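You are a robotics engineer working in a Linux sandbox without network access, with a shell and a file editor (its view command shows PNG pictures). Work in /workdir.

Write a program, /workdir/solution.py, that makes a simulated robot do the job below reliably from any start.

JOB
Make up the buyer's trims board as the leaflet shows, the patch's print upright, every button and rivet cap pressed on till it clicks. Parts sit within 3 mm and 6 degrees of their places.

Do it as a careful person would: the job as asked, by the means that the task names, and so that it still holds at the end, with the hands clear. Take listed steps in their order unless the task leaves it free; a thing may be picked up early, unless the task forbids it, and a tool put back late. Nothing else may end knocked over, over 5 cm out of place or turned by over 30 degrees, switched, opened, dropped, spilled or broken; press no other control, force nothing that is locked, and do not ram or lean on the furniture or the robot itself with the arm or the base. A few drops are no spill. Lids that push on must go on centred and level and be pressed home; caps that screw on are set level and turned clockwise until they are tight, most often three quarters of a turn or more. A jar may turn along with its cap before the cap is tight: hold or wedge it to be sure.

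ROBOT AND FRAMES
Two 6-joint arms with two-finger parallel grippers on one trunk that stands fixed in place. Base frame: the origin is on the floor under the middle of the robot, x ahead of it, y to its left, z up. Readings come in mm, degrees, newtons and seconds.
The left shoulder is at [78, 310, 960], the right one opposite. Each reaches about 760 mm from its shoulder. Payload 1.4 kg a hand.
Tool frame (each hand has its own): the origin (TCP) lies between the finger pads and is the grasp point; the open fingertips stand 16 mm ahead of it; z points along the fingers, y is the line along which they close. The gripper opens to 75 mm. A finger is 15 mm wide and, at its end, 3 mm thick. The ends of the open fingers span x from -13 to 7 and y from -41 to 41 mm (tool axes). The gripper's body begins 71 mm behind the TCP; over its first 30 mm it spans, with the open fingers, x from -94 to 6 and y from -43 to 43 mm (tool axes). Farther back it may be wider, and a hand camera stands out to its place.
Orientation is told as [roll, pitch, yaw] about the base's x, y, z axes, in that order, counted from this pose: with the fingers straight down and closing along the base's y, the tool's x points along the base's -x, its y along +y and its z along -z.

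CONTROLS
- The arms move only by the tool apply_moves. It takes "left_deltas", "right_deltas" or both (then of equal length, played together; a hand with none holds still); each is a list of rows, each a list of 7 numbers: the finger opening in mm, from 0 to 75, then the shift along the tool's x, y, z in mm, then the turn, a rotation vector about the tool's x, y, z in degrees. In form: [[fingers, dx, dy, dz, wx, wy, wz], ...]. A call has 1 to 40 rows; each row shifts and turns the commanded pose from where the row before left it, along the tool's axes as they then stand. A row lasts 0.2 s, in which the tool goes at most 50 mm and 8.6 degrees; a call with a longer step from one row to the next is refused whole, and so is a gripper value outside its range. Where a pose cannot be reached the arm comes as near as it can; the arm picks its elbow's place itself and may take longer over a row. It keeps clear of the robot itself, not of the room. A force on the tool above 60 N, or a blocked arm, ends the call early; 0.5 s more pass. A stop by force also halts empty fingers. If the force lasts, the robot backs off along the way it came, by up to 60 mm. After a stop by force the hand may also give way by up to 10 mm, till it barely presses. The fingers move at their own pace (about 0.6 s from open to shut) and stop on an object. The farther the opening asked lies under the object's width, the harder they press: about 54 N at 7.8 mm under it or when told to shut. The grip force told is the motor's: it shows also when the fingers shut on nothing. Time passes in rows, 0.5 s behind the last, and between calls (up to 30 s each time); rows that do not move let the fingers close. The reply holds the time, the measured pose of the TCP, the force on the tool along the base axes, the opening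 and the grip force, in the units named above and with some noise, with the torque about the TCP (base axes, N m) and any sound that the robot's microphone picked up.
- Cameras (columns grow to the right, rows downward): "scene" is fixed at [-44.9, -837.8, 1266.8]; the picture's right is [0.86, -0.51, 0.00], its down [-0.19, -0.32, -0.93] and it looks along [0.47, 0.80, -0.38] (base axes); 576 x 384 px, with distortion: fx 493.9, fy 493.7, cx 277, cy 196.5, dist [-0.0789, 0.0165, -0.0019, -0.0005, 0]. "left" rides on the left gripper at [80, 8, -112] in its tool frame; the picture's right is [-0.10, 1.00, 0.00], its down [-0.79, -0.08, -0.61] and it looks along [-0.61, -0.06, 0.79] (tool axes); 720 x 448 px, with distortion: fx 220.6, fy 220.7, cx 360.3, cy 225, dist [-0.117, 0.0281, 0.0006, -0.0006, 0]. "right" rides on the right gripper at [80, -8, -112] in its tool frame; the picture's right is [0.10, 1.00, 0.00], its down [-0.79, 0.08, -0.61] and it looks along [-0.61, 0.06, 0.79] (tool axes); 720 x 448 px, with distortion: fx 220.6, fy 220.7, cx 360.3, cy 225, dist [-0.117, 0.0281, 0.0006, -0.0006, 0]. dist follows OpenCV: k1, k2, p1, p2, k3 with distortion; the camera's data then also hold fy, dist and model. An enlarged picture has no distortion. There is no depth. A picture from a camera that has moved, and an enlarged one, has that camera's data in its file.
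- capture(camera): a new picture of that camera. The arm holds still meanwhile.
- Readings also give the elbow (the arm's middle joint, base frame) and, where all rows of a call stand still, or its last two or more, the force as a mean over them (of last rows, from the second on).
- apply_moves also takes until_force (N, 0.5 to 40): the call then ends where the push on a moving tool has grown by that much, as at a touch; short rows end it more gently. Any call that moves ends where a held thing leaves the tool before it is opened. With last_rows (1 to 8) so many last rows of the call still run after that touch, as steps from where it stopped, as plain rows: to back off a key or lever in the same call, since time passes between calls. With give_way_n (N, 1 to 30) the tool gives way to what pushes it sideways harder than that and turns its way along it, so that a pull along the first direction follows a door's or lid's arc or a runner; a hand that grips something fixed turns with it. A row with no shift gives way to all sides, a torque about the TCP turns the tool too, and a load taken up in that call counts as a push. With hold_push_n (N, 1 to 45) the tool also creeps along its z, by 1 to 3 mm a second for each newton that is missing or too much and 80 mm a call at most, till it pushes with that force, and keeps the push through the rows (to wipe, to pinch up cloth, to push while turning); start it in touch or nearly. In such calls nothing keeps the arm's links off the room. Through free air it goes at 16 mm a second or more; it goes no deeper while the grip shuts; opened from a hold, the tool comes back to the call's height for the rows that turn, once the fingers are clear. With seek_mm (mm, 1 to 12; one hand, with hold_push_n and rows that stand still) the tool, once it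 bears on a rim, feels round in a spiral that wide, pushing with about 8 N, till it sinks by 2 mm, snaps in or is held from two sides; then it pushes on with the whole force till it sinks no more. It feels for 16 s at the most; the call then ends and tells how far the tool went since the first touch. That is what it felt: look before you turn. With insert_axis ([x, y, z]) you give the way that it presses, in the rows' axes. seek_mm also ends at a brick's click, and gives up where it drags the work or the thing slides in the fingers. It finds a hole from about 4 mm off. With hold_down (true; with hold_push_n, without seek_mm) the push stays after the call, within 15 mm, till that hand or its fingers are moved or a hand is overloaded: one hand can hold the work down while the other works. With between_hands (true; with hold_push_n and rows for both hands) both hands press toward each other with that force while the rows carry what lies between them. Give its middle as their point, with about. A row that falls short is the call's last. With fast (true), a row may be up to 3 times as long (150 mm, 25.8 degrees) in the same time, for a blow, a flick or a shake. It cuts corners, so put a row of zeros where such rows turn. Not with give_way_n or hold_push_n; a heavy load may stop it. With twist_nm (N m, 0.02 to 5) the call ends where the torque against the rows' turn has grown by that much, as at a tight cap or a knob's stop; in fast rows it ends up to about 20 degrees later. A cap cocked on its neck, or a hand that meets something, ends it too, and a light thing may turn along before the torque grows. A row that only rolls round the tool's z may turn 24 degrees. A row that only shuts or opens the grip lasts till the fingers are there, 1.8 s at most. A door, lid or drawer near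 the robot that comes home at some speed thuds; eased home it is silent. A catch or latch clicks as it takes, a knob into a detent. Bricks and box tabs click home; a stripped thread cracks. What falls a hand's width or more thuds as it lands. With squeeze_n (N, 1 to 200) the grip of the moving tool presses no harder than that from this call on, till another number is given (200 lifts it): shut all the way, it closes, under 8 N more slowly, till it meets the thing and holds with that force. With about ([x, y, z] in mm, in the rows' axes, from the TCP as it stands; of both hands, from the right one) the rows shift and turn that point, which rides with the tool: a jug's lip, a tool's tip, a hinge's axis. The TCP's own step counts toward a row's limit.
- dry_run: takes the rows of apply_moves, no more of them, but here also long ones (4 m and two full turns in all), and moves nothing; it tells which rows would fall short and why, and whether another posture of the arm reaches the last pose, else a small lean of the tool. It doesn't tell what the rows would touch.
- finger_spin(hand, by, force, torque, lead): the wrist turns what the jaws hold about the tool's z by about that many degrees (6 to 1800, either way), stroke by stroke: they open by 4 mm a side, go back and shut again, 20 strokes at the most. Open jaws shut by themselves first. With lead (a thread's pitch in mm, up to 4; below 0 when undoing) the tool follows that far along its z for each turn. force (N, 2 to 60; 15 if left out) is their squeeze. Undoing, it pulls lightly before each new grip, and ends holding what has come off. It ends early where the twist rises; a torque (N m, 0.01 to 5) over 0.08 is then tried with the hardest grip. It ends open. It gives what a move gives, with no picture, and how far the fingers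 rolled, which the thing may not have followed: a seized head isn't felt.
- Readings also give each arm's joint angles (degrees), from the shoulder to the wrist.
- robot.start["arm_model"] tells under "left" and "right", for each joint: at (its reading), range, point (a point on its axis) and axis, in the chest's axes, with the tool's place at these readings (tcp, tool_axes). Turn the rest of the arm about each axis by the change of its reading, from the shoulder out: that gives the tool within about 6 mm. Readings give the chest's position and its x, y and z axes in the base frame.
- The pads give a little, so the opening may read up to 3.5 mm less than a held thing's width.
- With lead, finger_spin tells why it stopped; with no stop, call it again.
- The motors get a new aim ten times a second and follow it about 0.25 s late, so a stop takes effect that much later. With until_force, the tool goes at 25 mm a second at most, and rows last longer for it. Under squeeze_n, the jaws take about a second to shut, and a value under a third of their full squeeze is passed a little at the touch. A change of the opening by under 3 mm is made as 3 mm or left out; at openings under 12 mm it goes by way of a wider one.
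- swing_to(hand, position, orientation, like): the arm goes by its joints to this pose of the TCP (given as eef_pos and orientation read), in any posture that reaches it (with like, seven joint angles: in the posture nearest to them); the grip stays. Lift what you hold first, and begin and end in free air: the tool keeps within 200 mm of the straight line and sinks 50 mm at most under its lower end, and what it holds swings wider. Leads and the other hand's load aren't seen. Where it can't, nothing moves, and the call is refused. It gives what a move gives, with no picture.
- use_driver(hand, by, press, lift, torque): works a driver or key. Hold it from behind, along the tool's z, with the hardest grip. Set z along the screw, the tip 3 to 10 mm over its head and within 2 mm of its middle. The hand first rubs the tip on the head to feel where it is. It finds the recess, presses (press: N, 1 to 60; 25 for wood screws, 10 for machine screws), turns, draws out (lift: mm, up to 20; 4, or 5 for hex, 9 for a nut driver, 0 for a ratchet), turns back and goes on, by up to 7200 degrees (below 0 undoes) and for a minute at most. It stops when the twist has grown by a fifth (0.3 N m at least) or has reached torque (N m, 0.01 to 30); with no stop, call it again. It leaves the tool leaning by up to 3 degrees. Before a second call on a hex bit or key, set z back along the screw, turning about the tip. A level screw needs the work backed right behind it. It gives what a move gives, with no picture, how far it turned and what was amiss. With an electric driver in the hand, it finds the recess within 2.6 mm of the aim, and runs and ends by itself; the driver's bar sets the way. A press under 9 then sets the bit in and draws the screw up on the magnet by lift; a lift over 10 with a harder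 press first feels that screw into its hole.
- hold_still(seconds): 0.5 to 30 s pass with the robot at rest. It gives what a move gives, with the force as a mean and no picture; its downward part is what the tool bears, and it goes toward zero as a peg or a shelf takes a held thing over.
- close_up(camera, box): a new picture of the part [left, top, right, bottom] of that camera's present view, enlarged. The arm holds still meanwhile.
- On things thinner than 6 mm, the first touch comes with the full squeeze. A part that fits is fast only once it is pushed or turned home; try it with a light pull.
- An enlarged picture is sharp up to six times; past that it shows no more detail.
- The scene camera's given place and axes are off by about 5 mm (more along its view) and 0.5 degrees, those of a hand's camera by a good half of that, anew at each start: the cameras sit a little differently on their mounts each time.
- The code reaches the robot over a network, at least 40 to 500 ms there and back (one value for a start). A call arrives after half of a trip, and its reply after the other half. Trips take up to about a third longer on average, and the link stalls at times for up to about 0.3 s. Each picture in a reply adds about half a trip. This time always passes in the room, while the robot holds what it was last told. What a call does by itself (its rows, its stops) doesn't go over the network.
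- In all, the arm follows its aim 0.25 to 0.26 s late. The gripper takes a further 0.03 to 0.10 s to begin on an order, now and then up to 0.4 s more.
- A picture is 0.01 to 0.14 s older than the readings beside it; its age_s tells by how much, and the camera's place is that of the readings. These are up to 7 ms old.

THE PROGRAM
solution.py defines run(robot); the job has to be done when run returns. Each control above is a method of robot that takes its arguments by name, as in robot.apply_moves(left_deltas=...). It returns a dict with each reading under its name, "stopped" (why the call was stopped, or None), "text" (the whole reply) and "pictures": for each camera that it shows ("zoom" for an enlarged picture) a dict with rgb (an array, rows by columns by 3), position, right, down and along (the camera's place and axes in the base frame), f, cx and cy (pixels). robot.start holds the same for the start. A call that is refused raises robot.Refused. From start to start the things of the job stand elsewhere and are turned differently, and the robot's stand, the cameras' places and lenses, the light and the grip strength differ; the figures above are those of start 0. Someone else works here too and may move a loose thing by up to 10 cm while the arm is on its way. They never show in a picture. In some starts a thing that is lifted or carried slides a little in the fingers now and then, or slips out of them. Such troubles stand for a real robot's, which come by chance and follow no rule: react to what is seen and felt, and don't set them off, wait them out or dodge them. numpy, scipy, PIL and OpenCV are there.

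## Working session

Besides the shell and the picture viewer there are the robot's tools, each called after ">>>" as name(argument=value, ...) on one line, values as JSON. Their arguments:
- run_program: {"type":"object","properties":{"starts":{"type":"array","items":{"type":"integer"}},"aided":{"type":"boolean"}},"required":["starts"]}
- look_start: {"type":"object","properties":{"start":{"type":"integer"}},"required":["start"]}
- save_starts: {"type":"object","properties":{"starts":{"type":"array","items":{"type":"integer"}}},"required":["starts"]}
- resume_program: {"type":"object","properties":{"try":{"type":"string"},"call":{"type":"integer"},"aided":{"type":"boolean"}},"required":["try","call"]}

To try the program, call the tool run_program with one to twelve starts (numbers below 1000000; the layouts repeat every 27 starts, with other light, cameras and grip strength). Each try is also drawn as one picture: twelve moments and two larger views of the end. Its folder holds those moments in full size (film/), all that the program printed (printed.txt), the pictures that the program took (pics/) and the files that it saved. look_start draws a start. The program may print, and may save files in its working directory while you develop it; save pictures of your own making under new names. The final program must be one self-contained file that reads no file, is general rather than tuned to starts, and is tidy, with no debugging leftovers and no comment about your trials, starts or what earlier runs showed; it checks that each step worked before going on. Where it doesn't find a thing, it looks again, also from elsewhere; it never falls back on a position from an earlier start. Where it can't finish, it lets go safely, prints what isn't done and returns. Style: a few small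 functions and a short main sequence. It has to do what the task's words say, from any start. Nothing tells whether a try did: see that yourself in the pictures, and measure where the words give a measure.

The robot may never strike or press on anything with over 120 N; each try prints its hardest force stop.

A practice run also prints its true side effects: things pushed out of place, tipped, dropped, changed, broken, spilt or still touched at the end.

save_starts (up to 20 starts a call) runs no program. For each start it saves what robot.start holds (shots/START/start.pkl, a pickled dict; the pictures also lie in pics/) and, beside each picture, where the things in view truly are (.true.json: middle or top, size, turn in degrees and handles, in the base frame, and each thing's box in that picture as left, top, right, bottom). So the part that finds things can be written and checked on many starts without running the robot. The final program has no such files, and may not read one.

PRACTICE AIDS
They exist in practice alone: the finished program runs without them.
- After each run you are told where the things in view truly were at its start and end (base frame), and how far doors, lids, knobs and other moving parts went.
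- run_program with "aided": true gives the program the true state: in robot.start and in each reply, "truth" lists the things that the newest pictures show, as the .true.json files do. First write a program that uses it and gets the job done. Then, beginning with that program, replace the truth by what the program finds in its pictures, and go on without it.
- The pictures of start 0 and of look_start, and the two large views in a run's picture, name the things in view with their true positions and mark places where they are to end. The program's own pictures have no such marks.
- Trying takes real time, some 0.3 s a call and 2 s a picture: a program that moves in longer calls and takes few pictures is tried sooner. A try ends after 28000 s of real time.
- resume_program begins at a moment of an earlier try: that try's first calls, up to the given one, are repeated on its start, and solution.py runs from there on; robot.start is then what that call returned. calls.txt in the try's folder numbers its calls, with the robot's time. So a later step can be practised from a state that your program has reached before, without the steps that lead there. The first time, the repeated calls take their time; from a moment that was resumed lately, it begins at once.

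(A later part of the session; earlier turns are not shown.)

```bash
cd /workdir && cat src/c_vision.py src/d_arm.py
```

```text
# ---------------------------------------------------------------- seeing

class View:
    """An enlarged picture and the pose of the camera that took it."""

    def __init__(self, picture, camera):
        self.rgb = cv2.GaussianBlur(np.float32(picture["rgb"]), (0, 0), 0.7)
        self.focal, self.middle = picture["f"], np.array([picture["cx"], picture["cy"]])
        self.camera = camera
        self.free = np.ones(self.rgb.shape[:2], np.float32)

    def project(self, points):
        local = carry(inverse(self.camera), points)
        return self.focal * local[..., :2] / np.maximum(local[..., 2:], 1) + self.middle

    def colours(self, pixels):
        return cv2.remap(self.rgb, np.float32(pixels), None, cv2.INTER_LINEAR, borderMode=cv2.BORDER_REPLICATE)

    def shows(self, pixels):
        return cv2.remap(self.free, np.float32(pixels), None, cv2.INTER_NEAREST) > 0

    def without(self, hulls):
        """The same view, leaving out what lies behind the hull of each set of points."""
        result = copy.copy(self)
        result.free = self.free.copy()
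        for points in hulls:
            cv2.fillConvexPoly(result.free, cv2.convexHull(np.int32(self.project(points).clip(-9000, 9000))), 0)
        return result


def edge_field(tones, shown, blur):
    """Strength and direction of the edges in a top view, as two channels of doubled angle."""
    scaled = cv2.GaussianBlur(tones / np.float32([0.25, 0.04, 0.05]), (0, 0), 0.6)
    dy, dx = np.gradient(scaled, axis=(0, 1))
    xx, yy, xy = (dx * dx).sum(-1), (dy * dy).sum(-1), (dx * dy).sum(-1)
    weight = cv2.erode(np.float32(shown), np.ones((3, 3))) / (xx + yy + 0.12)
    return [cv2.GaussianBlur(part * weight, (0, 0), blur) * blur for part in (xx - yy, 2 * xy)]


def search(view, shape, guess, reach, twist, count=1):
    """Level poses near the guess where edges and colour suit the shape, the best first."""
    cell = np.clip(shape.width / 16, 0.8, 4)
    band = min(shape.width / 4, 14) / cell
    eye = view.camera[:3, 3] - guess[:3, 3]
    slant = np.outer(shape.level - shape.cloud[:, 2], eye[:2] / max(eye[2] - shape.level, 40))
    half = int((shape.radius + length(slant).max()) / cell + band + 2)
    steps = np.arange(-int(reach / cell) - half, int(reach / cell) + half + 1) * cell
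    grid = np.stack(np.meshgrid(steps, steps), -1)
    pixels = view.project(at_height(grid, shape.level) + guess[:3, 3])
    tones, shown = tone(view.colours(pixels)), view.shows(pixels)
    like = np.float32(np.where(shown, likeness(tones, shape.tone, shape.spread * 1.6), 0.5))
    field = edge_field(tones, shown, band / 3)
    stride = np.degrees(band * cell / shape.radius) * 0.7
    turns = 0 if shape.round else int(twist / stride)
    best, best_yaw = np.zeros(like.shape), np.zeros(like.shape)
    for yaw in yaw_of(guess) + np.arange(-turns, turns + 1) * stride:
        inside = np.zeros((2 * half + 1,) * 2, np.uint8)
        corners = ((shape.cloud @ turn(UP * yaw).T)[:, :2] + slant) / cell + half
        cv2.fillConvexPoly(inside, cv2.convexHull(np.int32(corners * 16)), 1, shift=4)
        inner, outer = ((side > 0) & (cv2.distanceTransform(side, cv2.DIST_L2, 3) <= band)
                        for side in (inside, 1 - inside))
        within, around = (cv2.filter2D(like, -1, np.float32(side / side.sum())) for side in (inner, outer))
        dy, dx = np.gradient(cv2.GaussianBlur(np.float32(inside), (0, 0), 0.8))
        edges = sum(cv2.filter2D(part, -1, kernel / (dx * dx + dy * dy).sum())
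                    for part, kernel in zip(field, (dx * dx - dy * dy, 2 * dx * dy)))
        score = within * (edges + within - around)
        best_yaw[score > best] = yaw
        best = np.maximum(best, score)
    best[length(grid) > reach] = 0
    found = []
    while len(found) < count and best.max() > 0.1:
        peak = np.unravel_index(best.argmax(), best.shape)
        found.append(pose(guess[:3, 3] + at_height(grid[peak], 0), best_yaw[peak]))
        best[length(grid - grid[peak]) < shape.width * 0.8] = 0
    return found


def steepness(lines, step):
    return length(np.gradient(lines, axis=1)) / min(step, 1.5)


def slab_edges(shape, upper, lower, seen, step, band):
    """Scores the places along the lines where the slab's own colour ends, and their sharpness."""
    own = np.median(tone(upper[seen, :band]), axis=(0, 1)) if seen.any() else shape.tone
    before = np.float32([[1] * band + [0] * (band + 1)]) / band
    within = cv2.filter2D(likeness(tone(upper), own, shape.spread), -1, before)
    beyond = cv2.filter2D(likeness(tone(lower), own, shape.spread), -1, before[:, ::-1])
    sharp = sum(np.log1p((steepness(lines, step) / (2 + 0.04 * lines.mean(-1))) ** 2) for lines in (upper, lower))
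    return (within - beyond) / 2 + np.tanh(sharp / 4) * (within - beyond / 2), sharp


def glossy_edges(lines, step):
    """Scores crisp steps whatever their colours, and passes over the soft rims of highlights."""
    sharp = steepness(lines, step)
    crisp = sharp / (0.7 + cv2.GaussianBlur(sharp, (0, 1), 5 / step))
    return np.tanh((crisp - 0.8).clip(0)), sharp


def common_shift(score, normals, offsets, span):
    """The one shift of the whole contour that scores best, as its part along each normal."""
    steps = offsets[abs(offsets) <= span]
    shifts = np.stack(np.meshgrid(steps, steps), -1).reshape(-1, 2)
    parts = shifts[length(shifts) <= span] @ normals.T
    columns = np.int32((parts - offsets[0]) / (offsets[1] - offsets[0]) + 0.5)
    return parts[score[np.arange(len(score)), columns].sum(1).argmax()]


def find_edges(view, shape, frame, reach):
    """For each contour point in sight: the point, the edge nearest to it, its normal, and if one is there."""
    points, feet, tangents = shape.contour(carry(inverse(frame), view.camera[:3, 3]))
    pixels = view.project(carry(frame, points))
    along = unit(view.project(carry(frame, points + 0.1 * tangents)) - pixels)
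    normals = np.c_[-along[:, 1], along[:, 0]]
    side = ((view.project(carry(frame, feet)) - pixels) * normals).sum(1)
    scale = view.focal / length(frame[:3, 3] - view.camera[:3, 3])
    span = max(reach * scale, 2.0)
    step = max(0.5, span / (40 if shape.round else 16))
    band = int(max(0.6 * span, 1.1 * scale, 2.0) / step)
    half = int(span / step) + band
    offsets = np.arange(-half, half + 1) * step
    upper = pixels[:, None] + offsets[:, None] * normals[:, None]
    lower = upper + (side[:, None] * normals)[:, None]
    shown = view.shows(upper) & view.shows(lower)
    seen = shown[:, abs(offsets) <= max(2.0, step)].all(1)
    if shape.round:
        score, sharp = glossy_edges(view.colours(lower), step)
        remoteness = (offsets - common_shift(score * shown, normals, offsets, span)[:, None]) / 2.5
    else:
        score, sharp = slab_edges(shape, view.colours(upper), view.colours(lower), seen, step, band)
        remoteness = offsets / span
    rows = np.arange(len(points))
    rough = ((score + 0.02) * np.exp(-0.5 * remoteness ** 2) * (abs(offsets) <= span)).argmax(1)
    peak = (sharp * (abs(offsets - offsets[rough, None]) <= 1.5)).argmax(1).clip(2, len(offsets) - 3)
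    around = peak[:, None] + np.arange(-2, 3)
    weights = sharp[rows[:, None], around]
    weights = weights - 0.9 * weights.min(1, keepdims=True) + 1e-6
    offset = (offsets[around] * weights).sum(1) / weights.sum(1)
    there = (score[rows, rough] > 0.2) & shown[rows, peak]
    return points[seen], (pixels + offset[:, None] * normals)[seen], normals[seen], there[seen]


def fit(view, shape, guess, frame, reach, slack):
    """Fits the contour to the view, starting at frame. Slack tells how far, in mm and degrees, the guess may be off.

    Returns the pose and the share of the contour in sight that lies on an edge.
    """
    count, firmness = 30, 1 / np.r_[slack[:3], np.radians(slack[3:])] ** 2
    for span in np.geomspace(reach, 0.7, 3 + int(2 * np.log2(reach))):
        contour, pixels, normals, there = find_edges(view, shape, frame, span)
        count = max(count, 0.7 * len(contour))
        for tolerance in span * np.array([1, 0.6, 0.35, 0.25]):
            points = carry(frame, contour)
            expected = view.project(points)
            slope = np.stack([((view.project(points + 0.01 * axis) - expected) * normals).sum(1) * 100
                              for axis in np.eye(3)], 1)
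            miss = ((pixels - expected) * normals).sum(1)
            weight = there / (1 + (miss / np.maximum(tolerance * length(slope), 0.7)) ** 2) ** 2
            slope = np.c_[slope, np.cross(points - frame[:3, 3], slope)]
            moved = np.r_[frame[:3, 3] - guess[:3, 3], np.radians(turn_of(frame @ inverse(guess)))]
            pull = firmness * max(len(weight) / 30, 1)
            change = np.linalg.solve(slope.T @ (slope * weight[:, None]) + np.diag(pull), slope.T @ (weight * miss) - pull * moved)
            frame = pose(frame[:3, 3] + change[:3], axes=turn(np.degrees(change[3:])) @ frame[:3, :3])
    return frame, (weight > 0.15).sum() / max(len(weight), count)


def best_fit(view, shape, guess, reach, slack, covers=()):
    """Fits again from elsewhere and more widely till nearly all of the contour lies on edges. Covers ride on the shape."""
    best = guess, -1
    for widening, rise in ((1, 0), (1.7, None), (1, 3), (1, -3), (3, 0), (1, None)):
        start = best[0] if rise is None else shifted(guess, UP * rise)
        trial = fit(view.without(carry(start, points) for points in covers), shape, guess, start, min(reach * widening, 14), slack)
        if trial[1] > best[1] + 0.02:
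            best = trial
        if best[1] > 0.87:
            break
    return best


def right_way_round(view, shape, frame):
    """The pose, or the pose turned by half, whichever puts the shape's marks on other colours."""
    if shape.round or not len(shape.marks):
        return frame
    plain = np.median(view.colours(view.project(carry(frame, shape.points * (0.8, 0.8, 1)))[None]), axis=1)
    pixels = view.project(carry(frame, at_height([shape.marks, -shape.marks], shape.height)))
    shown = view.shows(pixels)
    unlike = (length(view.colours(pixels) - plain) * shown).sum(1) / np.maximum(shown.sum(1), 1)
    return frame if unlike[0] >= unlike[1] else frame @ pose(yaw=180)


def fingertip(view, tip, inside):
    """The direction in which the camera sees the end of the finger that covers the point inside."""
    (u, v), ahead = np.int32(view.project(inside)), view.project(tip + (1, 0, 0)) - view.project(tip)
    grey = view.rgb.max(-1)
    dark = grey < 0.75 * grey[v - 10:v + 11, u - 10:u + 11].max() + 0.25 * np.median(grey)
    labels = cv2.connectedComponents(cv2.morphologyEx(np.uint8(dark), cv2.MORPH_OPEN, np.ones((7, 7))))[1]
    pixels = np.argwhere(labels == labels[v, u])[:, ::-1]
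    reach = pixels @ unit(ahead)
    end = pixels[reach > reach.max() - 8].mean(0)
    return view.camera[:3, :3] @ unit(np.r_[end - view.middle, view.focal])


# ---------------------------------------------------------------- the arms

LINKS = np.array([20, 264, 252.2, 74, 0, 0])
JOINT_AXES = np.eye(3)[[2, 1, 1, 1, 2, 0]]
JOINT_RANGES = np.array([(-145, 145), (-175, 27), (0, 170), (-70, 101), (-85, 85), (-117, 117)]).T
JOINT_STIFFNESS = np.array([80, 80, 80, 10, 10, 10]) * 1000 * np.radians(1) ** 2
FINGERS_DOWN = np.diag([-1.0, 1, -1])
WRIST_TO_TOOL = pose((166.3, 0, -44), axes=turn((0, 90, 0)))
TIP = np.array([6.0, 0, 15.5])
OPEN = 75.0


def line(start, end, step):
    way = inverse(start) @ end
    count = int(max(length(way[:3, 3]) / step, length(turn_of(way)) / 8) + 0.999)
    return [start @ part_of(way, k / count) for k in range(1, count + 1)]


def hand_axes(yaw, tilt):
    """The tool's axes with the fingers leaning forward and closing along a level line."""
    return turn(UP * yaw) @ turn((0, -tilt, 0)) @ FINGERS_DOWN


def camera_pose(picture):
    axes = Rotation.from_matrix(np.transpose([picture[key] for key in ("right", "down", "along")]))
    return pose(picture["position"], axes=axes.as_matrix())


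class Arm:
    """One arm with its camera. `read` is the tool's pose by the motors, `tool` the same set level by the camera."""

    def __init__(self, robot, side):
        self.robot, self.side = robot, side
        self.base = np.add(robot.start["chest position"], (60, 300 if side == "left" else -300, 0))
        self.lens = robot.start["pictures"][side]
        self.clicked = False
        self.note(robot.start)
        self.mount = self.told_mount = inverse(self.read) @ camera_pose(self.lens)
        self.aim, self.lean, self.opening = self.read, np.eye(4), OPEN
        self.trail = np.zeros(6)
        self.load = self.held = None

    @property
    def tool(self):
        return self.read @ self.lean

    def listen(self, reply):
        self.clicked |= any(word in reply["text"].partition("heard")[2] for word in ("snap", "click"))
        return reply

    def note(self, reply):
        angles = Rotation.from_euler("xyz", reply[self.side + "_orientation"], degrees=True)
        self.read = pose(reply[self.side + "_eef_pos"], axes=angles.as_matrix() @ FINGERS_DOWN)
        self.width, self.force = reply[self.side + "_grip_width"], np.array(reply[self.side + "_contact_force"])
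        self.listen(reply)
        if reply["stopped"]:
            self.aim = self.read
            raise Trouble(f"the {self.side} arm {reply['stopped']}")

    def pose_at(self, joints):
        frame = pose(self.base)
        for angle, axis, link in zip(joints, JOINT_AXES, LINKS):
            frame = frame @ pose(axes=turn(axis * angle)) @ pose((link, 0, 0))
        return frame @ WRIST_TO_TOOL

    def joints_for(self, tool):
        """Joint angles for one or many tool poses, and the arm's stretch from shoulder to wrist."""
        wrist = tool @ inverse(WRIST_TO_TOOL)
        x, y, z = (wrist[..., :3, 3] - self.base).T
        swivel = np.arctan2(y, x)
        relative = Rotation.from_rotvec(np.multiply.outer(-swivel, UP)) * Rotation.from_matrix(wrist[..., :3, :3])
        pitch, wag, roll = relative.as_euler("YZX").T
        out, down = np.hypot(x, y) - LINKS[0] - LINKS[3] * np.cos(pitch), -z - LINKS[3] * np.sin(pitch)
        stretch, (upper, fore) = np.hypot(out, down), LINKS[1:3]
        elbow = np.arccos(np.clip((stretch ** 2 - upper ** 2 - fore ** 2) / (2 * upper * fore), -1, 0.98))
        shoulder = np.arctan2(down, out) - np.arctan2(fore * np.sin(elbow), upper + fore * np.cos(elbow))
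        return np.degrees([swivel, shoulder, elbow, pitch - shoulder - elbow, wag, roll]), stretch

    def leeway(self, tool):
        """About how many mm the poses lie inside the arm's range."""
        (_, shoulder, elbow, wrist, _, roll), stretch = self.joints_for(tool)
        return np.min([508 - stretch, 3 * (26 - shoulder), 3 * (150 - elbow), 3 * (99 - wrist), 3 * (113 - abs(roll))], 0)

    def bearing(self, aim, force):
        """The command under which the soft joints exert this force at the given pose."""
        joints = self.joints_for(aim)[0]
        slopes = np.array([(self.pose_at(joints + step) - self.pose_at(joints - step))[:3, 3] for step in np.eye(6) / 2])
        return self.pose_at(joints + slopes @ force / JOINT_STIFFNESS)

    def follow(self, aims, rest=1):
        """Plays the commanded poses, one a row, as far as the joints allow."""
        rows = []
        for aim in aims + [aims[-1] if aims else self.aim] * rest:
            aim = self.pose_at(self.joints_for(aim)[0].clip(*JOINT_RANGES))
            step = inverse(self.aim) @ aim
            rows.append(np.r_[self.opening, step[:3, 3], turn_of(step)].tolist())
            self.aim = aim
        for first in range(0, len(rows), 40):
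            self.note(self.robot.apply_moves(**{self.side + "_deltas": rows[first:first + 40]}))

    def rise(self, height):
        free = shifted(self.aim, UP * min(height, 15))
        self.follow(line(self.aim, free, 3) + line(free, shifted(self.aim, UP * height), 12))

    def grip(self, opening, squeeze=200):
        self.opening = float(opening)
        rows = [[self.opening, 0, 0, 0, 0, 0, 0]] * 3
        self.note(self.robot.apply_moves(**{self.side + "_deltas": rows}, squeeze_n=squeeze))

    def travel(self, tool):
        aim = tool @ inverse(self.lean)
        angles = Rotation.from_matrix(aim[:3, :3] @ FINGERS_DOWN).as_euler("xyz", degrees=True)
        try:
            reply = self.robot.swing_to(hand=self.side, position=aim[:3, 3].tolist(), orientation=angles.tolist())
        except self.robot.Refused as refusal:
            raise Trouble(f"the {self.side} arm found no way: {refusal}")
        self.aim = aim
        self.note(reply)
        self.follow([])

    def come_down(self, tool, height=12.0):
        """Reaches the pose with every joint turning the same way each time, so that friction repeats."""
        aim = self.pose_at(self.joints_for(tool @ inverse(self.lean))[0] + self.trail)
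        above = shifted(aim, UP * height)
        if self.leeway(np.array([aim, above])).min() < -4:
            raise Trouble(f"the {self.side} arm cannot reach there")
        joints = self.joints_for(above)[0]
        ways = np.where(self.joints_for(aim)[0] - joints < -0.02, -1, 1)
        wound = self.pose_at(joints - 1.5 * ways)
        clear = shifted(self.aim, UP * max(above[2, 3] - self.aim[2, 3], 0))
        self.follow(line(self.aim, clear, 8) + line(clear, wound, 15) + [wound] * 2
                    + [self.pose_at(joints - part * ways) for part in (1, 0.5, 0)] + line(above, aim, 2), 2)

    def learn_trail(self, share):
        """Notes how far the joints have come to rest behind their command."""
        self.trail += share * (self.joints_for(self.aim)[0] - self.joints_for(self.read)[0] - self.trail)

    def look(self, points):
        """An enlarged view of the points, with the gripper masked out."""
        lens = self.lens
        size = np.array(lens["rgb"].shape[1::-1])
        matrix = np.array([[lens["f"], 0, lens["cx"]], [0, lens.get("fy", lens["f"]), lens["cy"]], [0, 0, 1]])
        local = carry(inverse(self.tool @ self.mount), points)
        rays = at_height(np.clip(local[:, :2] / np.maximum(local[:, 2:], 1), -2, 2), 1)
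        pixels = cv2.projectPoints(rays, np.zeros(3), np.zeros(3), matrix, lens.get("dist"))[0][:, 0].clip(0, size)
        half = np.maximum(np.ptp(pixels, axis=0) / 2, size / 12)
        middle = ((pixels.min(0) + pixels.max(0)) / 2).clip(half, size - half)
        box = np.r_[middle - half, middle + half].round().astype(int).tolist()
        picture = self.listen(self.robot.close_up(camera=self.side, box=box))["pictures"]["zoom"]
        self.read = camera_pose(picture) @ inverse(self.told_mount)
        return View(picture, self.tool @ self.mount).without(carry(self.tool, piece) for piece in self.gripper())

    def gripper(self):
        """Convex pieces that enclose the fingers and the gripper's body, in the tool's frame."""
        sections = [(16, -5, 2.5), (-3, -21, 6), (-45, -60, 32), (-75, -95, 45)]
        pieces = [[(x, y, z) for x in (8, -95) for y in (-70, 70) for z in (-68, -130)]]
        for side in (-1, 1):
            rings = [[(x, side * (self.width / 2 + y), z) for x in (7, back) for y in (0, thick)]
                     for z, back, thick in sections]
            pieces += [low + high for low, high in zip(rings, rings[1:])]
        return pieces

    def level(self, frame):
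        """Takes the thing's plane as level, corrects `tool` for it and returns the thing's corrected pose."""
        pivot = pose(self.tool[:3, 3])
        correction = pivot @ pose(axes=turn(np.degrees(np.cross(frame[:3, 2], UP)))) @ inverse(pivot)
        self.lean = inverse(self.read) @ correction @ self.tool
        return correction @ frame

    def calibrate(self):
        """Finds where the camera truly sits from the open fingertips, seen against changing backgrounds."""
        tips = [TIP + (0, side * (self.width / 2 + 2.15), 0) for side in (-1, 1)]
        brightest, errors = [0, 0], []
        for yaw, tilt in zip((0, 14, -14, 7, -7, 25, -25, 35, -35), (2, 9, 16, 23, 30, 5, 12, 20, 27)):
            self.travel(pose(self.base + (230, 0, 20), axes=hand_axes(yaw, tilt)))
            planes = []
            for k, tip in enumerate(tips):
                view = self.look(carry(self.tool, [tip]))
                view.rgb = brightest[k] = np.maximum(view.rgb, brightest[k])
                view.camera = self.mount
                ray = fingertip(view, tip, tip * (0, 1.02, -0.5))
                planes.append(np.eye(3) - np.outer(ray, ray))
            offsets = np.concatenate([plane @ (tip - self.mount[:3, 3]) for plane, tip in zip(planes, tips)])
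            error, miss = np.linalg.lstsq(np.vstack(planes), offsets, rcond=None)[:2]
            errors.append(error)
            say('calib', error, miss)
            if len(errors) > 3 and np.ptp(errors[-3:], axis=0).max() < 0.7 and miss[0] < 2 and length(error) < 18:
                self.mount = shifted(self.mount, error)
                return
        raise Trouble(f"the {self.side} fingertips were not found")
```

```bash
cd /workdir && cat src/e_handle.py
```

```text
# ---------------------------------------------------------------- finding, taking and setting down

PAD = np.array([3.0, 0, 12.5])
FINGER_END = np.array([(7.0, 0, 16), (-4, 0, 16)])
LIFT = 70.0
ARCH = 4.0


def surroundings(shape, frame, margin):
    outline = shape.outline + unit(shape.outline) * margin * 1.4
    return carry(frame, np.vstack([at_height(outline, z) for z in (0, shape.height)]))


def glance(arm, shape, frame, margin):
    view = arm.look(surroundings(shape, frame, margin + 3))
    if arm.load and arm.load is not shape:
        return view.without([surroundings(arm.load, arm.tool @ arm.held, 1)])
    return view


def candidates(arm, shape, guess, reach, twist, others):
    """Places where the thing may lie, each with a view that shows it well."""
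    view = glance(arm, shape, guess, reach)
    if reach <= max(shape.width / 4, 10):
        yield guess, view
    for frame in search(view.without(others), shape, guess, max(reach, 8), twist, 5):
        yield frame, view if reach < shape.width else glance(arm, shape, frame, 15).without(others)


def locate(arm, shape, guess, reach, twist=8, covers=(), others=(), play=10.0):
    """The thing's pose, looked for within reach of the guess and turned from it by twist at most.

    Others are things that it might be taken for; play tells how far a round thing's height may be off.
    """
    slack = (10, 10, play, 0.01, 0.01, 0.01) if shape.round else (30, 30, 30, 4, 4, 20)
    best, best_quality = None, 0.6
    for frame, view in candidates(arm, shape, guess, reach, twist, others):
        frame, quality = best_fit(view, shape, frame, min(reach, shape.width / 4, 12), slack, covers)
        if twist >= 90:
            frame, quality = best_fit(view, shape, right_way_round(view, shape, frame), 3, slack, covers)
        if quality > best_quality:
            best, best_quality = frame, quality
        if quality > 0.8:
            break
    if best is None:
        raise Trouble(f"the {shape.name} is not where it was expected")
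    return best


def facing(arm, shape, frame):
    """A round thing counts as turned the way that the arm points."""
    x, y = (frame[:3, 3] - arm.base)[:2]
    return pose(frame[:3, 3], np.degrees(np.arctan2(y, x))) if shape.round else frame


def grip_on(shape, yaw, tilt):
    """The tool's pose in the frame of the thing that it grips."""
    axes = hand_axes(yaw, tilt)
    return pose(shape.grip_point - axes @ PAD, axes=axes)


def overhang(grip):
    """How far the fingertips reach below the thing that they grip."""
    return max(-carry(grip, FINGER_END)[:, 2].min(), 0)


def home_in(arm, wanted, look, tolerance, points=(TIP,), height=12.0):
    """Comes down on the wanted pose, which look() sees anew each time, till the tool's points miss it by little."""
    for count in range(8):
        if length((wanted - arm.tool)[:2, 3]) > 20 and count:
            arm.rise(LIFT - 15)
            arm.travel(shifted(wanted, UP * (LIFT - 15)))
            wanted = look()
        arm.come_down(wanted, height)
        wanted = look()
        miss = length((carry(inverse(wanted) @ arm.tool, points) - points) / tolerance).max()
        say('  miss', (carry(inverse(wanted) @ arm.tool, points) - points)[0], round(miss, 2))
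        arm.learn_trail(1.0 if miss > 2 else 0.6)
        if miss < 1 + count / 5:
            return wanted
    raise Trouble(f"the {arm.side} hand does not come to rest where it should")


def check_load(arm):
    """Measures anew how the load sits in the fingers."""
    shape, frame = arm.load, arm.tool @ arm.held
    slack = (3, 3, 3, shape.tilt_slack, shape.tilt_slack, 0.01 if shape.round else 5)
    frame, quality = best_fit(glance(arm, shape, frame, 6), shape.firm_part, frame, 3, slack)
    say(f'  held q{quality:.2f}', (inverse(arm.held) @ inverse(arm.tool) @ frame)[:3, 3], turn_of(inverse(arm.held) @ inverse(arm.tool) @ frame).round(1) if shape.tilt_slack > 1 else '', arm.width)
    if quality < 0.5 or arm.width < shape.width - 7:
        raise Trouble(f"the {shape.name} does not sit well in the fingers")
    arm.held = inverse(arm.tool) @ frame


def pinch(arm, shape):
    """Shuts the fingers on a limp thing just so far that it arches a little."""
    asked = wanted = shape.width - 1.2
    for _ in range(5):
        arm.grip(asked + 4, shape.squeeze)
        arm.grip(asked, shape.squeeze)
        say('  pinch', round(asked, 1), arm.width)
        if abs(arm.width - wanted) < 0.75:
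            return
        asked += (wanted - arm.width) / 2


def close_on(arm, shape, frame, grip, look):
    """Grips the thing, over which the hand already hovers. look(frame) sees its pose anew."""
    def wanted(height):
        nonlocal frame
        frame = facing(arm, shape, look(frame))
        return shifted(frame @ grip, UP * height)

    clear = shape.height - shape.grip_point[2] + 9
    tips = [PAD + (0, side * shape.width / 2, 0) for side in (-1, 1)]
    arm.grip(min(shape.width + 16, OPEN))
    above = home_in(arm, shifted(facing(arm, shape, frame) @ grip, UP * clear), lambda: wanted(clear), 3, tips)
    home_in(arm, shifted(above, -UP * clear), lambda: wanted(0), (1.8, 2.2, 1.2), tips, clear + 10)
    before = arm.read
    arm.rise(3)
    if shape.limp:
        pinch(arm, shape)
    else:
        arm.grip(0, shape.squeeze)
    say('  gripped', (arm.read - before)[:3, 3], arm.width)
    return frame


def take(arm, shape, frame, grip, play):
    frame = close_on(arm, shape, frame, grip, lambda guess: locate(arm, shape, guess, 8, play=play))
    if arm.width < shape.width - 7:
        raise Trouble(f"the fingers missed the {shape.name}")
    place = carry(inverse(arm.tool), frame[:3, 3] + UP * ARCH * shape.limp)
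    arm.load, arm.held = shape, pose(place * (1, 0, 1), axes=grip[:3, :3].T)
    arm.rise(LIFT)


def lower_onto(arm, seat, look, peg):
    """Lowers the load till its holes are over the pegs of the seat, whose pose look() sees anew.

    The camera judges distance worst, so further tries aim a little nearer and farther.
    """
    def above(seat):
        return shifted(facing(arm, shape, seat), UP * (peg + 2.5) + ahead * nudge) @ inverse(arm.held)

    shape, ahead = arm.load, unit(np.cross(arm.tool[:3, 1], UP))
    check_load(arm)
    for nudge in (0, 0, 1.2, -1.2):
        wanted = home_in(arm, above(seat), lambda: above(look()), (0.9, 0.9, 2), carry(arm.held, shape.holes))
        sink = peg + 3 - overhang(inverse(arm.held))
        arm.come_down(shifted(wanted, -UP * sink), sink + 12)
        if arm.clicked:
            return
        seat = look()
        check_load(arm)
        miss = carry(inverse(seat) @ arm.tool @ arm.held, shape.holes) - shape.holes
        say('  lowered', miss[sorted({0, len(miss) - 1})].ravel(), round(overhang(inverse(arm.held)), 1), arm.clicked or '')
        if arm.clicked or miss[:, 2].max() < peg - min(1.8, sink - 4.5) and length(miss[:, :2]).max() < 2.2:
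            return
    raise Trouble(f"the {shape.name} does not go over its pins")


def push_home(arm, forces):
    """Presses straight down where the hand rests, harder and harder till a click is heard."""
    rest = arm.aim
    for force in forces:
        if not arm.clicked:
            arm.follow(line(arm.aim, arm.bearing(rest, -UP * force), 4), 2)
            say('  push', force, arm.force, arm.read[:3, 3])
    if arm.aim is not rest:
        arm.follow(line(arm.aim, rest, 6))


def touch_down(arm, tool):
    """Lowers the hand, from a little above the pose, till it bears on something."""
    arm.come_down(shifted(tool, UP * 18))
    free_lag = (arm.read - arm.aim)[2, 3]
    for _ in range(14):
        arm.follow(line(arm.aim, shifted(arm.aim, -UP * 4), 2))
        if (arm.read - arm.aim)[2, 3] > free_lag + 4:
            return


def let_go(arm):
    width, arm.load = max(arm.width, arm.load.width), None
    arm.grip(width + 3)
    arm.grip(min(width + 10, OPEN))
    arm.rise(45)
```

```bash
cd /workdir && cat src/f_job.py
```

```text
# ---------------------------------------------------------------- the bench

TILTS = np.arange(0, 41, 5)
OUT_OF_REACH = 1000.0
DETOUR = 25.0
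CARD_HEIGHT = 11.5
CELL = 5.0
TABLE, STANDS = "table", (BOARD, REST, TRAY)


class Part:
    """A thing to mount. It lies at `slot` in the frame of `stand` and belongs at `seat` on the board."""

    def __init__(self, shape, stand, slot, seat, peg, colour=None):
        self.shape, self.stand, self.slot, self.seat, self.peg = shape, stand, pose(slot), pose(seat), peg
        self.tone = shape.tone if colour is None else tone(colour)
        self.clicks = seat[2] > 0
        self.loose = self.seated = self.done = False


def leaflet():
    """The parts in the order in which they go on."""
    samples = [(POCKET, (62, -36), (22, -24)), (PATCH, (62, 53), (55, 55)), (ZIP, (-19, 0), (-40, 6)), (FLY, (-83, 0), (-94, 6))]
    buttons = zip((GOLD, SILVER, BLACK, RED), (25, -75, 75, -25), (60, 24, -12, -48))
    caps = zip([(-75, -5), (-25, -5), (25, -5), (75, -5), (-25, 50), (25, 50)],
               [(-40, 73), (-40, -61), (26.5, 55), (83.5, 55), (3, -6), (41, -6)])
    spools = [(-75, -6, (170, 115, 30)), (75, -54, (35, 60, 100))]
    return ([Part(shape, REST, (*slot, 17), (*seat, 0), 9.6) for shape, slot, seat in samples]
            + [Part(shape, TRAY, (x, -60, 17.5), (-94, y, 4), 5.6) for shape, x, y in buttons]
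            + [Part(CAP, TRAY, (*slot, 17.4), (*seat, 4), 5.6) for slot, seat in caps]
            + [Part(SPOOL, TRAY, (x, 50, 10.5), (92, y, 0), 27, colour) for x, y, colour in spools])


class Bench:
    """The arms, the parts, and where the board and the two trays were last seen."""

    def __init__(self, robot):
        self.arms = [Arm(robot, "left"), Arm(robot, "right")]
        self.parts, self.places, self.busy = leaflet(), {TABLE: pose()}, None
        self.slid = {BOARD: np.zeros(3), REST: np.zeros(3)}
        self.tried, self.choice = {}, None

    def place_of(self, part):
        return self.places[part.stand] @ part.slot

    def engage(self, arm):
        """Makes this the working arm and draws the other one back."""
        if self.busy not in (None, arm):
            outward = np.sign(self.busy.base[1])
            self.busy.travel(pose(self.busy.base + (190, outward * 160, 40), axes=hand_axes(outward * 40, 10)))
        self.busy = arm
        return arm

    def overlook(self, place, choice=0):
        """Brings a camera high over the place, at one of several viewpoints, and returns its arm."""
        arms = sorted(self.arms, key=lambda arm: (not arm.load, length((place - arm.base)[:2])))
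        arm = self.engage(arms[0])
        ahead, aside, height = [(210, 0, 50), (280, 90, 20), (260, -90, 0)][choice]
        viewpoint = arm.base + (ahead, np.clip(place[1] + aside - arm.base[1], -300, 300), height)
        x, y = (place - viewpoint)[:2]
        if arm.opening < OPEN and not arm.load:
            arm.grip(OPEN)
        arm.travel(pose(viewpoint, axes=hand_axes(np.degrees(np.arctan2(y, max(x, 0) + 150)), 12)))
        return arm

    def seek(self, shape, guess, reach, twist):
        """Looks for the thing from one viewpoint after the other."""
        for choice in range(3):
            arm = self.overlook(guess[:3, 3], choice)
            try:
                return locate(arm, shape, guess, reach, twist)
            except Trouble:
                continue
        raise Trouble(f"the {shape.name} is not to be seen")

    def see(self, stand, reach=8):
        """The stand's pose in a new picture from the working arm, which is levelled by it."""
        covers = [surroundings(part.shape, part.slot, 1) for part in self.parts if part.stand is stand]
        try:
            frame = locate(self.busy, stand, self.places[stand], reach, 8 + reach / 5, covers)
            self.places[stand] = self.busy.level(frame)
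        except Trouble:
            if reach > 100:
                raise
            return self.see(stand, 130 if reach > 8 else 35)
        return self.places[stand]

    def survey(self):
        """Finds the board, then the sample rest to its left and the rivet tray to its right."""
        ahead = pose(np.mean([arm.base for arm in self.arms], axis=0) + (400, 10, -210))
        self.places[BOARD] = self.seek(BOARD, ahead, 320, 90)
        beside = pose(self.see(BOARD)[:3, 3] - UP * CARD_HEIGHT, -90)
        for stand, side in ((REST, 1), (TRAY, -1)):
            self.places[stand] = self.seek(stand, shifted(beside, (0, side * 290, 0)), 220, 60)
            self.see(stand)
        say('survey', [(self.places[s][:3, 3].round(), round(yaw_of(self.places[s]))) for s in self.places])
        self.sort_colours()

    def sort_colours(self):
        """Tells by their colours which button and which spool waits where on the tray."""
        tray = self.places[TRAY]
        view = glance(self.busy, TRAY, tray, 10)
        towards = unit(carry(inverse(tray), view.camera[:3, 3]) * (1, 1, 0))
        for shapes, patch in (((GOLD, SILVER, BLACK, RED), at_height(circle(5.5, 12), 10)),
                              ((SPOOL,), [towards * 12 + UP * z for z in range(8, 24)])):
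            group = [part for part in self.parts if part.shape in shapes]
            seen = [(part.slot, tone(view.colours(view.project(carry(tray @ part.slot, patch))[None]).mean((0, 1))))
                    for part in group]
            say('tones', np.array([t for _, t in seen]).ravel())
            best = min(itertools.permutations(seen), key=lambda order: sum(
                length((shade - part.tone) / (1, 0.15, 0.15)) ** 2 for part, (_, shade) in zip(group, order)))
            for part, (slot, _) in zip(group, best):
                if part.slot is not slot: say('SWAPPED', part.shape.name)
                part.slot = slot

    def bare_table(self, stand):
        """Points on the table round the stand, seen from above, and at which of them nothing stands."""
        arm = self.overlook(self.places[stand][:3, 3])
        frame = self.see(stand, 35)
        steps = np.arange(-400, 401, CELL)
        points = at_height(np.stack(np.meshgrid(steps, steps), -1), -CARD_HEIGHT * (stand is BOARD)) + frame[:3, 3]
        view = glance(arm, stand, frame, 300)
        pixels = view.project(points)
        tones, shown = cv2.medianBlur(tone(view.colours(pixels)), 3), view.shows(pixels)
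        gap = (abs(carry(inverse(frame), points)[..., :2]) - stand.outline.max(0)).max(-1)
        table = np.median(tones[shown & (gap > 20) & (gap < 90)], axis=0)
        bare = shown & (likeness(tones, table, (0.6, 0.03, 0.035)) > 0.5)
        _dump('bare', rgb=view.colours(pixels).astype(np.uint8), bare=bare, gap=gap)
        return points, bare, gap

    def efforts(self, shape, frame):
        """For each arm and each way to grip the thing at this pose, how awkward that is."""
        rows = []
        for arm in self.arms:
            tools = facing(arm, shape, levelled(frame)) @ grips(shape)
            room = np.minimum(arm.leeway(tools) - 8, arm.leeway(shifted(tools, UP * LIFT)))
            slant = np.add.outer(np.abs(shape.grip_yaws) / 10 * shape.round, (abs(TILTS - 8) / 12) ** 3)
            strain = slant.ravel() + (25 / (room.clip(0) + 4)) ** 2
            rows.append(np.where(room > 0, strain, OUT_OF_REACH))
        return np.array(rows)

    def ends(self, part, places):
        return [self.efforts(part.shape, frame) for frame in (places[part.stand] @ part.slot, places[BOARD] @ part.seat)]

    def work_left(self, places):
        """How awkward the parts that are still to be mounted are, with the stands at these places."""
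        pairs = [self.ends(part, places) for part in self.parts if not part.done]
        return sum(min((start + end).min(), start.min() + end.min() + DETOUR) for start, end in pairs)

    def easiest(self, shape, efforts):
        """The arm and the grip of least effort. Grips that this step has tried already count as harder."""
        if efforts.min() >= OUT_OF_REACH:
            raise Trouble("neither arm reaches there")
        tries = self.tried.setdefault(shape, np.zeros((2, len(shape.grip_yaws))))
        self.choice = arm, way = np.unravel_index((efforts + 3 * tries.repeat(len(TILTS), 1) ** 2).argmin(), efforts.shape)
        tries[arm, way // len(TILTS)] += 1
        say('  grip', self.arms[arm].side, 'yaw', shape.grip_yaws[way // len(TILTS)], 'tilt', TILTS[way % len(TILTS)], round(efforts[arm, way], 1))
        return self.engage(self.arms[arm]), grips(shape)[way]

    def handle(self, stand):
        """What the stand is slid by: the board's middle pin, or the block on which the pocket lay."""
        return ({BOARD: CAPPED_PIN, REST: BLOCK} if self.parts[0].done else {BOARD: PIN}).get(stand)

    def slide_efforts(self, stand, way):
        return sum(self.efforts(self.handle(stand), shifted(self.places[stand], part * way)) for part in (0, 1))

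    def free_ways(self, stand, margin):
        """The shifts by which an arm can slide the stand over bare table."""
        points, bare, gap = self.bare_table(stand)
        obstacles = cv2.morphologyEx(np.float32(~bare & (gap > 22)), cv2.MORPH_OPEN, np.ones((5, 5)))
        blocked = cv2.filter2D(obstacles, -1, np.float32(gap < margin)) > 6
        middle = np.array(gap.shape) // 2
        ways = [points[tuple(cell)] - points[tuple(middle)] for cell in np.argwhere(~blocked[::4, ::4]) * 4
                if length(cell - middle) * CELL < 230 and not blocked[tuple(np.int32(np.linspace(middle, cell, 20)).T)].any()]
        return [np.zeros(3)] + [way for way in ways if self.slide_efforts(stand, way).min() < OUT_OF_REACH]

    def draw_near(self, stand):
        """Slides the stand to where the arms reach its parts, if that is worth it."""
        def work(way):
            return self.work_left({**self.places, stand: shifted(self.places[stand], way)}) + length(way) / 3

        worth = work(np.zeros(3)) - 2 * DETOUR
        if self.handle(stand) and worth > 0 and min(map(work, at_height([*circle(60, 8), *circle(140, 8)], 0))) < worth:
            say('===== work', stand.name, round(worth + 2 * DETOUR))
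            self.slide(stand, min(self.free_ways(stand, 20), key=work))

    def put_back(self, stand):
        if length(self.slid[stand]) > 25:
            say('===== put back', stand.name, self.slid[stand])
            self.slide(stand, min(self.free_ways(stand, 2), key=lambda way: length(way + self.slid[stand])))

    def slide(self, stand, way):
        """Slides the stand by its handle, as far as it follows."""
        say('  way', way)
        if not way.any():
            return
        handle = self.handle(stand)
        arm, grip = self.easiest(handle, self.slide_efforts(stand, way))
        arm.travel(shifted(levelled(self.places[stand]) @ grip, UP * LIFT))
        start = close_on(arm, handle, self.see(stand, 35), grip, lambda _: self.see(stand))[:3, 3]
        earlier = self.slid[stand]
        for step in line(arm.aim, shifted(arm.aim, way + 40 * unit(way)), 15):
            pad = carry(arm.tool, PAD)
            arm.follow(line(arm.aim, arm.bearing(step, -UP * 5), 5))
            self.places[stand] = shifted(self.places[stand], carry(arm.tool, PAD) - pad)
            slip = carry(arm.tool, PAD) - carry(self.see(stand, 35), handle.grip_point)
            moved = (self.places[stand][:3, 3] - start) * (1, 1, 0)
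            self.slid[stand] = earlier + moved
            say('  slide', slip, moved, round(yaw_of(self.places[stand])), arm.force)
            if length(slip) > 10 or moved @ unit(way) > length(way) - 3:
                break
        say('  slid', moved, slip, round(yaw_of(self.places[stand])), arm.force)
        arm.follow(line(arm.aim, arm.read, 5))
        arm.grip(handle.width + 14)
        arm.rise(LIFT)
        self.see(stand, 35)

    def free_spot(self, shape, start, end):
        """A pose on bare table that suits a grip from start and another one on to end."""
        points, bare, _ = self.bare_table(BOARD)
        room = cv2.distanceTransform(np.uint8(bare), cv2.DIST_L2, 3)[::5, ::5] * CELL - shape.radius
        spots = [(pose(place, yaw), 200 / min(space, 50) + length(place - self.places[BOARD][:3, 3]) / 50)
                 for place, space in zip(points[::5, ::5][room > 12], room[room > 12])
                 for yaw in range(0, 1 if shape.round else 360, 20)
                 if min(length((place - arm.base)[:2]) for arm in self.arms) < 480]
        best, least = None, OUT_OF_REACH
        for spot, effort in spots:
            there = self.efforts(shape, spot) * 3
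            effort += (start + there).min() + (there + end).min()
            if effort < least:
                best, least = spot, effort
        if best is None:
            raise Trouble(f"there is no room to set the {shape.name} down")
        say('spot', best[:3, 3], round(yaw_of(best)), least, len(spots))
        return best

    def fetch(self, part, arm, grip):
        """Picks the part up."""
        shape, frame = part.shape, self.place_of(part)
        arm.travel(shifted(facing(arm, shape, frame) @ grip, UP * LIFT))
        arm.grip(OPEN)
        if part.loose:
            frame = locate(arm, shape, frame, 40, 25, others=self.look_alikes(part))
        elif shape.round:
            frame = self.see(part.stand, 35) @ part.slot
        else:
            frame = locate(arm, shape, frame, 35, 15)
        if part.loose or shape.limp:
            grip = shifted(grip, UP * max(overhang(grip) - 0.3, 0))
        take(arm, shape, frame, grip, 10 if part.loose else 0.01)

    def release(self, part):
        """Opens the fingers and notes that the part lies about where they held it."""
        part.stand, part.slot, part.loose = TABLE, levelled(self.busy.tool @ self.busy.held), True
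        let_go(self.busy)

    def lay_down(self, part, spot):
        """Sets the load down on the table."""
        arm = self.busy
        tool = facing(arm, part.shape, spot) @ inverse(arm.held)
        arm.travel(shifted(tool, UP * (LIFT + 10)))
        touch_down(arm, tool)
        self.release(part)

    def put_aside(self, part):
        """Sets the load down wherever the grip on it allows."""
        start, end = self.ends(part, self.places)
        start[:] = OUT_OF_REACH
        start[self.choice] = 0
        self.lay_down(part, self.free_spot(part.shape, start, end.clip(0, 100)))

    def set_on(self, part):
        """Sets the load on its seat and checks that it stays there."""
        arm = self.busy
        seat = facing(arm, part.shape, levelled(self.places[BOARD]) @ part.seat)
        arm.travel(shifted(seat @ inverse(arm.held), UP * LIFT))
        arm.clicked = False
        lower_onto(arm, self.see(BOARD, 35) @ part.seat, lambda: self.see(BOARD) @ part.seat, part.peg)
        if part.clicks:
            push_home(arm, (4, 9, 15))
        self.release(part)
        self.check_seat(part)

    def check_seat(self, part):
        """Notes whether the part is home, by its click or by sight, and else whether it is on its pegs."""
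        arm, shape = self.busy, part.shape
        part.stand, part.slot, part.seated, part.done = BOARD, part.seat, False, part.clicks and arm.clicked
        if not part.done:
            board = self.see(BOARD)
            part.slot = inverse(board) @ locate(arm, shape, board @ part.seat, 4)
            miss = carry(inverse(part.seat) @ part.slot, shape.holes) - shape.holes
            say('  seat', miss[sorted({0, len(miss) - 1})].ravel(), arm.clicked or '')
            part.seated = length(miss[:, :2]).max() < (3.5 if shape.round else 2.5)
            part.done = arm.clicked if part.clicks else part.seated and miss[:, 2].max() < (4 if shape.round else 2)

    def press(self, part):
        """Presses a part that sits on its pegs home with the shut fingertips, at or beside its highest hole."""
        shape = part.shape
        heights = carry(inverse(part.seat) @ part.slot, shape.holes)[:, 2]
        hole = shape.holes[heights.argmax()]
        top = pose(carry(part.seat, hole + 15 * unit(shape.holes.mean(0) - hole) + UP * shape.height))
        arm, grip = self.easiest(CAP, self.efforts(CAP, self.places[BOARD] @ top))
        tool = facing(arm, CAP, self.places[BOARD] @ top) @ grip
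        height = heights.max() + (4 if shape.round else 7)

        def above(board):
            return pose((board @ top)[:3, 3] + UP * height - tool[:3, :3] @ TIP, axes=tool[:3, :3])

        arm.travel(shifted(tool, UP * LIFT))
        arm.grip(0, 20)
        arm.clicked = False
        wanted = home_in(arm, above(self.see(BOARD, 35)), lambda: above(self.see(BOARD)), (1.2, 1.2, 3))
        arm.come_down(shifted(wanted, -UP * (height + 2)), height + 14)
        push_home(arm, (5, 10, 16, 24, 33, 44) if part.clicks else (4,))
        arm.rise(45)
        self.check_seat(part)

    def move(self, part):
        """Carries the part to its seat or, if no one grip serves for that, to a free spot on the way."""
        for stand in self.slid:
            self.draw_near(stand)
        start, end = self.ends(part, self.places)
        spot = None
        if (start + end).min() > start.min() + end.min() + DETOUR:
            spot = self.free_spot(part.shape, start, end)
            end = self.efforts(part.shape, spot) * 3
        self.fetch(part, *self.easiest(part.shape, start + end))
        if spot is None:
            self.set_on(part)
        else:
            self.lay_down(part, spot)

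    def look_alikes(self, part):
        return [surroundings(other.shape, self.place_of(other), 3) for other in self.parts
                if other is not part and other.shape.round and part.shape.round]

    def hunt(self, part):
        """Looks for a part that may have strayed: where it was last, then all over the bench."""
        last = self.place_of(part)
        regions = [(last[:3, 3], 130)] + [(self.places[stand][:3, 3], 280) for stand in STANDS]
        for choice, (middle, reach) in itertools.product(range(3), regions):
            arm = self.overlook(middle, choice)
            distances = {stand: length((self.places[stand][:3, 3] - middle)[:2]) for stand in STANDS}
            for stand in sorted(STANDS, key=distances.get)[1::-1]:
                with contextlib.suppress(Trouble):
                    self.see(stand, 35)
            height = self.places[stand][2, 3] - CARD_HEIGHT * (stand is BOARD) + (8 if part.loose else part.slot[2, 3])
            with contextlib.suppress(Trouble):
                frame = locate(arm, part.shape, pose((*middle[:2], height)), reach, 180, others=self.look_alikes(part), play=0.01)
                say('  hunted', (frame - self.place_of(part))[:3, 3], round(yaw_of(frame)), round(slope_of(frame)))
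                if part.loose or length((frame - self.place_of(part))[:2, 3]) > 12:
                    part.stand, part.slot, part.loose = TABLE, frame, True
                return
        raise Lost(f"the {part.shape.name} is nowhere to be seen")

    def lift_clear(self):
        """Raises the working hand over the things, open unless it holds a part."""
        arm = self.busy
        if not arm.load and arm.opening < arm.width - 1:
            arm.grip(min(arm.width + 12, OPEN))
        height = self.places[BOARD][2, 3] + LIFT + 20 - arm.aim[2, 3]
        if height > 5:
            arm.rise(height)

    def take_stock(self, part, failures):
        """After a step that failed, finds out anew where the board and the part are."""
        arm = self.busy
        if arm.load and arm.width < 3:
            self.release(part)
        self.overlook(self.places[BOARD][:3, 3], (failures - 1) % 3)
        self.see(BOARD, 35)
        if arm.load and failures > 1:
            self.put_aside(part)
            self.lift_clear()
        if not arm.load and not part.seated:
            self.hunt(part)

    def mount(self, part):
        """Works on the part, step by step, till it is home."""
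        say('=====', part.shape.name, part.seat[:2, 3])
        self.tried, failures = {}, 0
        for _ in range(12):
            try:
                self.lift_clear()
                if part.done:
                    return
                if failures:
                    self.take_stock(part, failures)
                (self.set_on if self.busy.load else self.press if part.seated else self.move)(part)
                failures = 0
            except Trouble as trouble:
                say('TROUBLE', trouble)
                failures += 1
        raise Lost(f"the {part.shape.name} cannot be got home")

    def clear_up(self):
        """Sets any load down, slides the stands back and draws the arms clear."""
        def unload():
            if self.busy.load:
                self.put_aside(next(part for part in self.parts if not part.done))

        self.tried = {}
        for step in [unload, lambda: self.put_back(REST), lambda: self.put_back(BOARD), lambda: self.engage(None)]:
            for _ in range(3):
                with contextlib.suppress(Trouble):
                    self.lift_clear()
                    step()
                    break


@functools.cache
def grips(shape):
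    return np.array([grip_on(shape, yaw, tilt) for yaw in shape.grip_yaws for tilt in TILTS])


def run(robot):
    bench = Bench(robot)
    try:
        for arm in bench.arms:
            bench.engage(arm).calibrate()
        bench.survey()
        for part in bench.parts:
            bench.mount(part)
    except (Trouble, Lost) as reason:
        print("Stopped:", reason)
    bench.clear_up()
    left = [part.shape.name for part in bench.parts if not part.done]
    print("Not done: " + ", ".join(left) if left else "The board is made up.")
```

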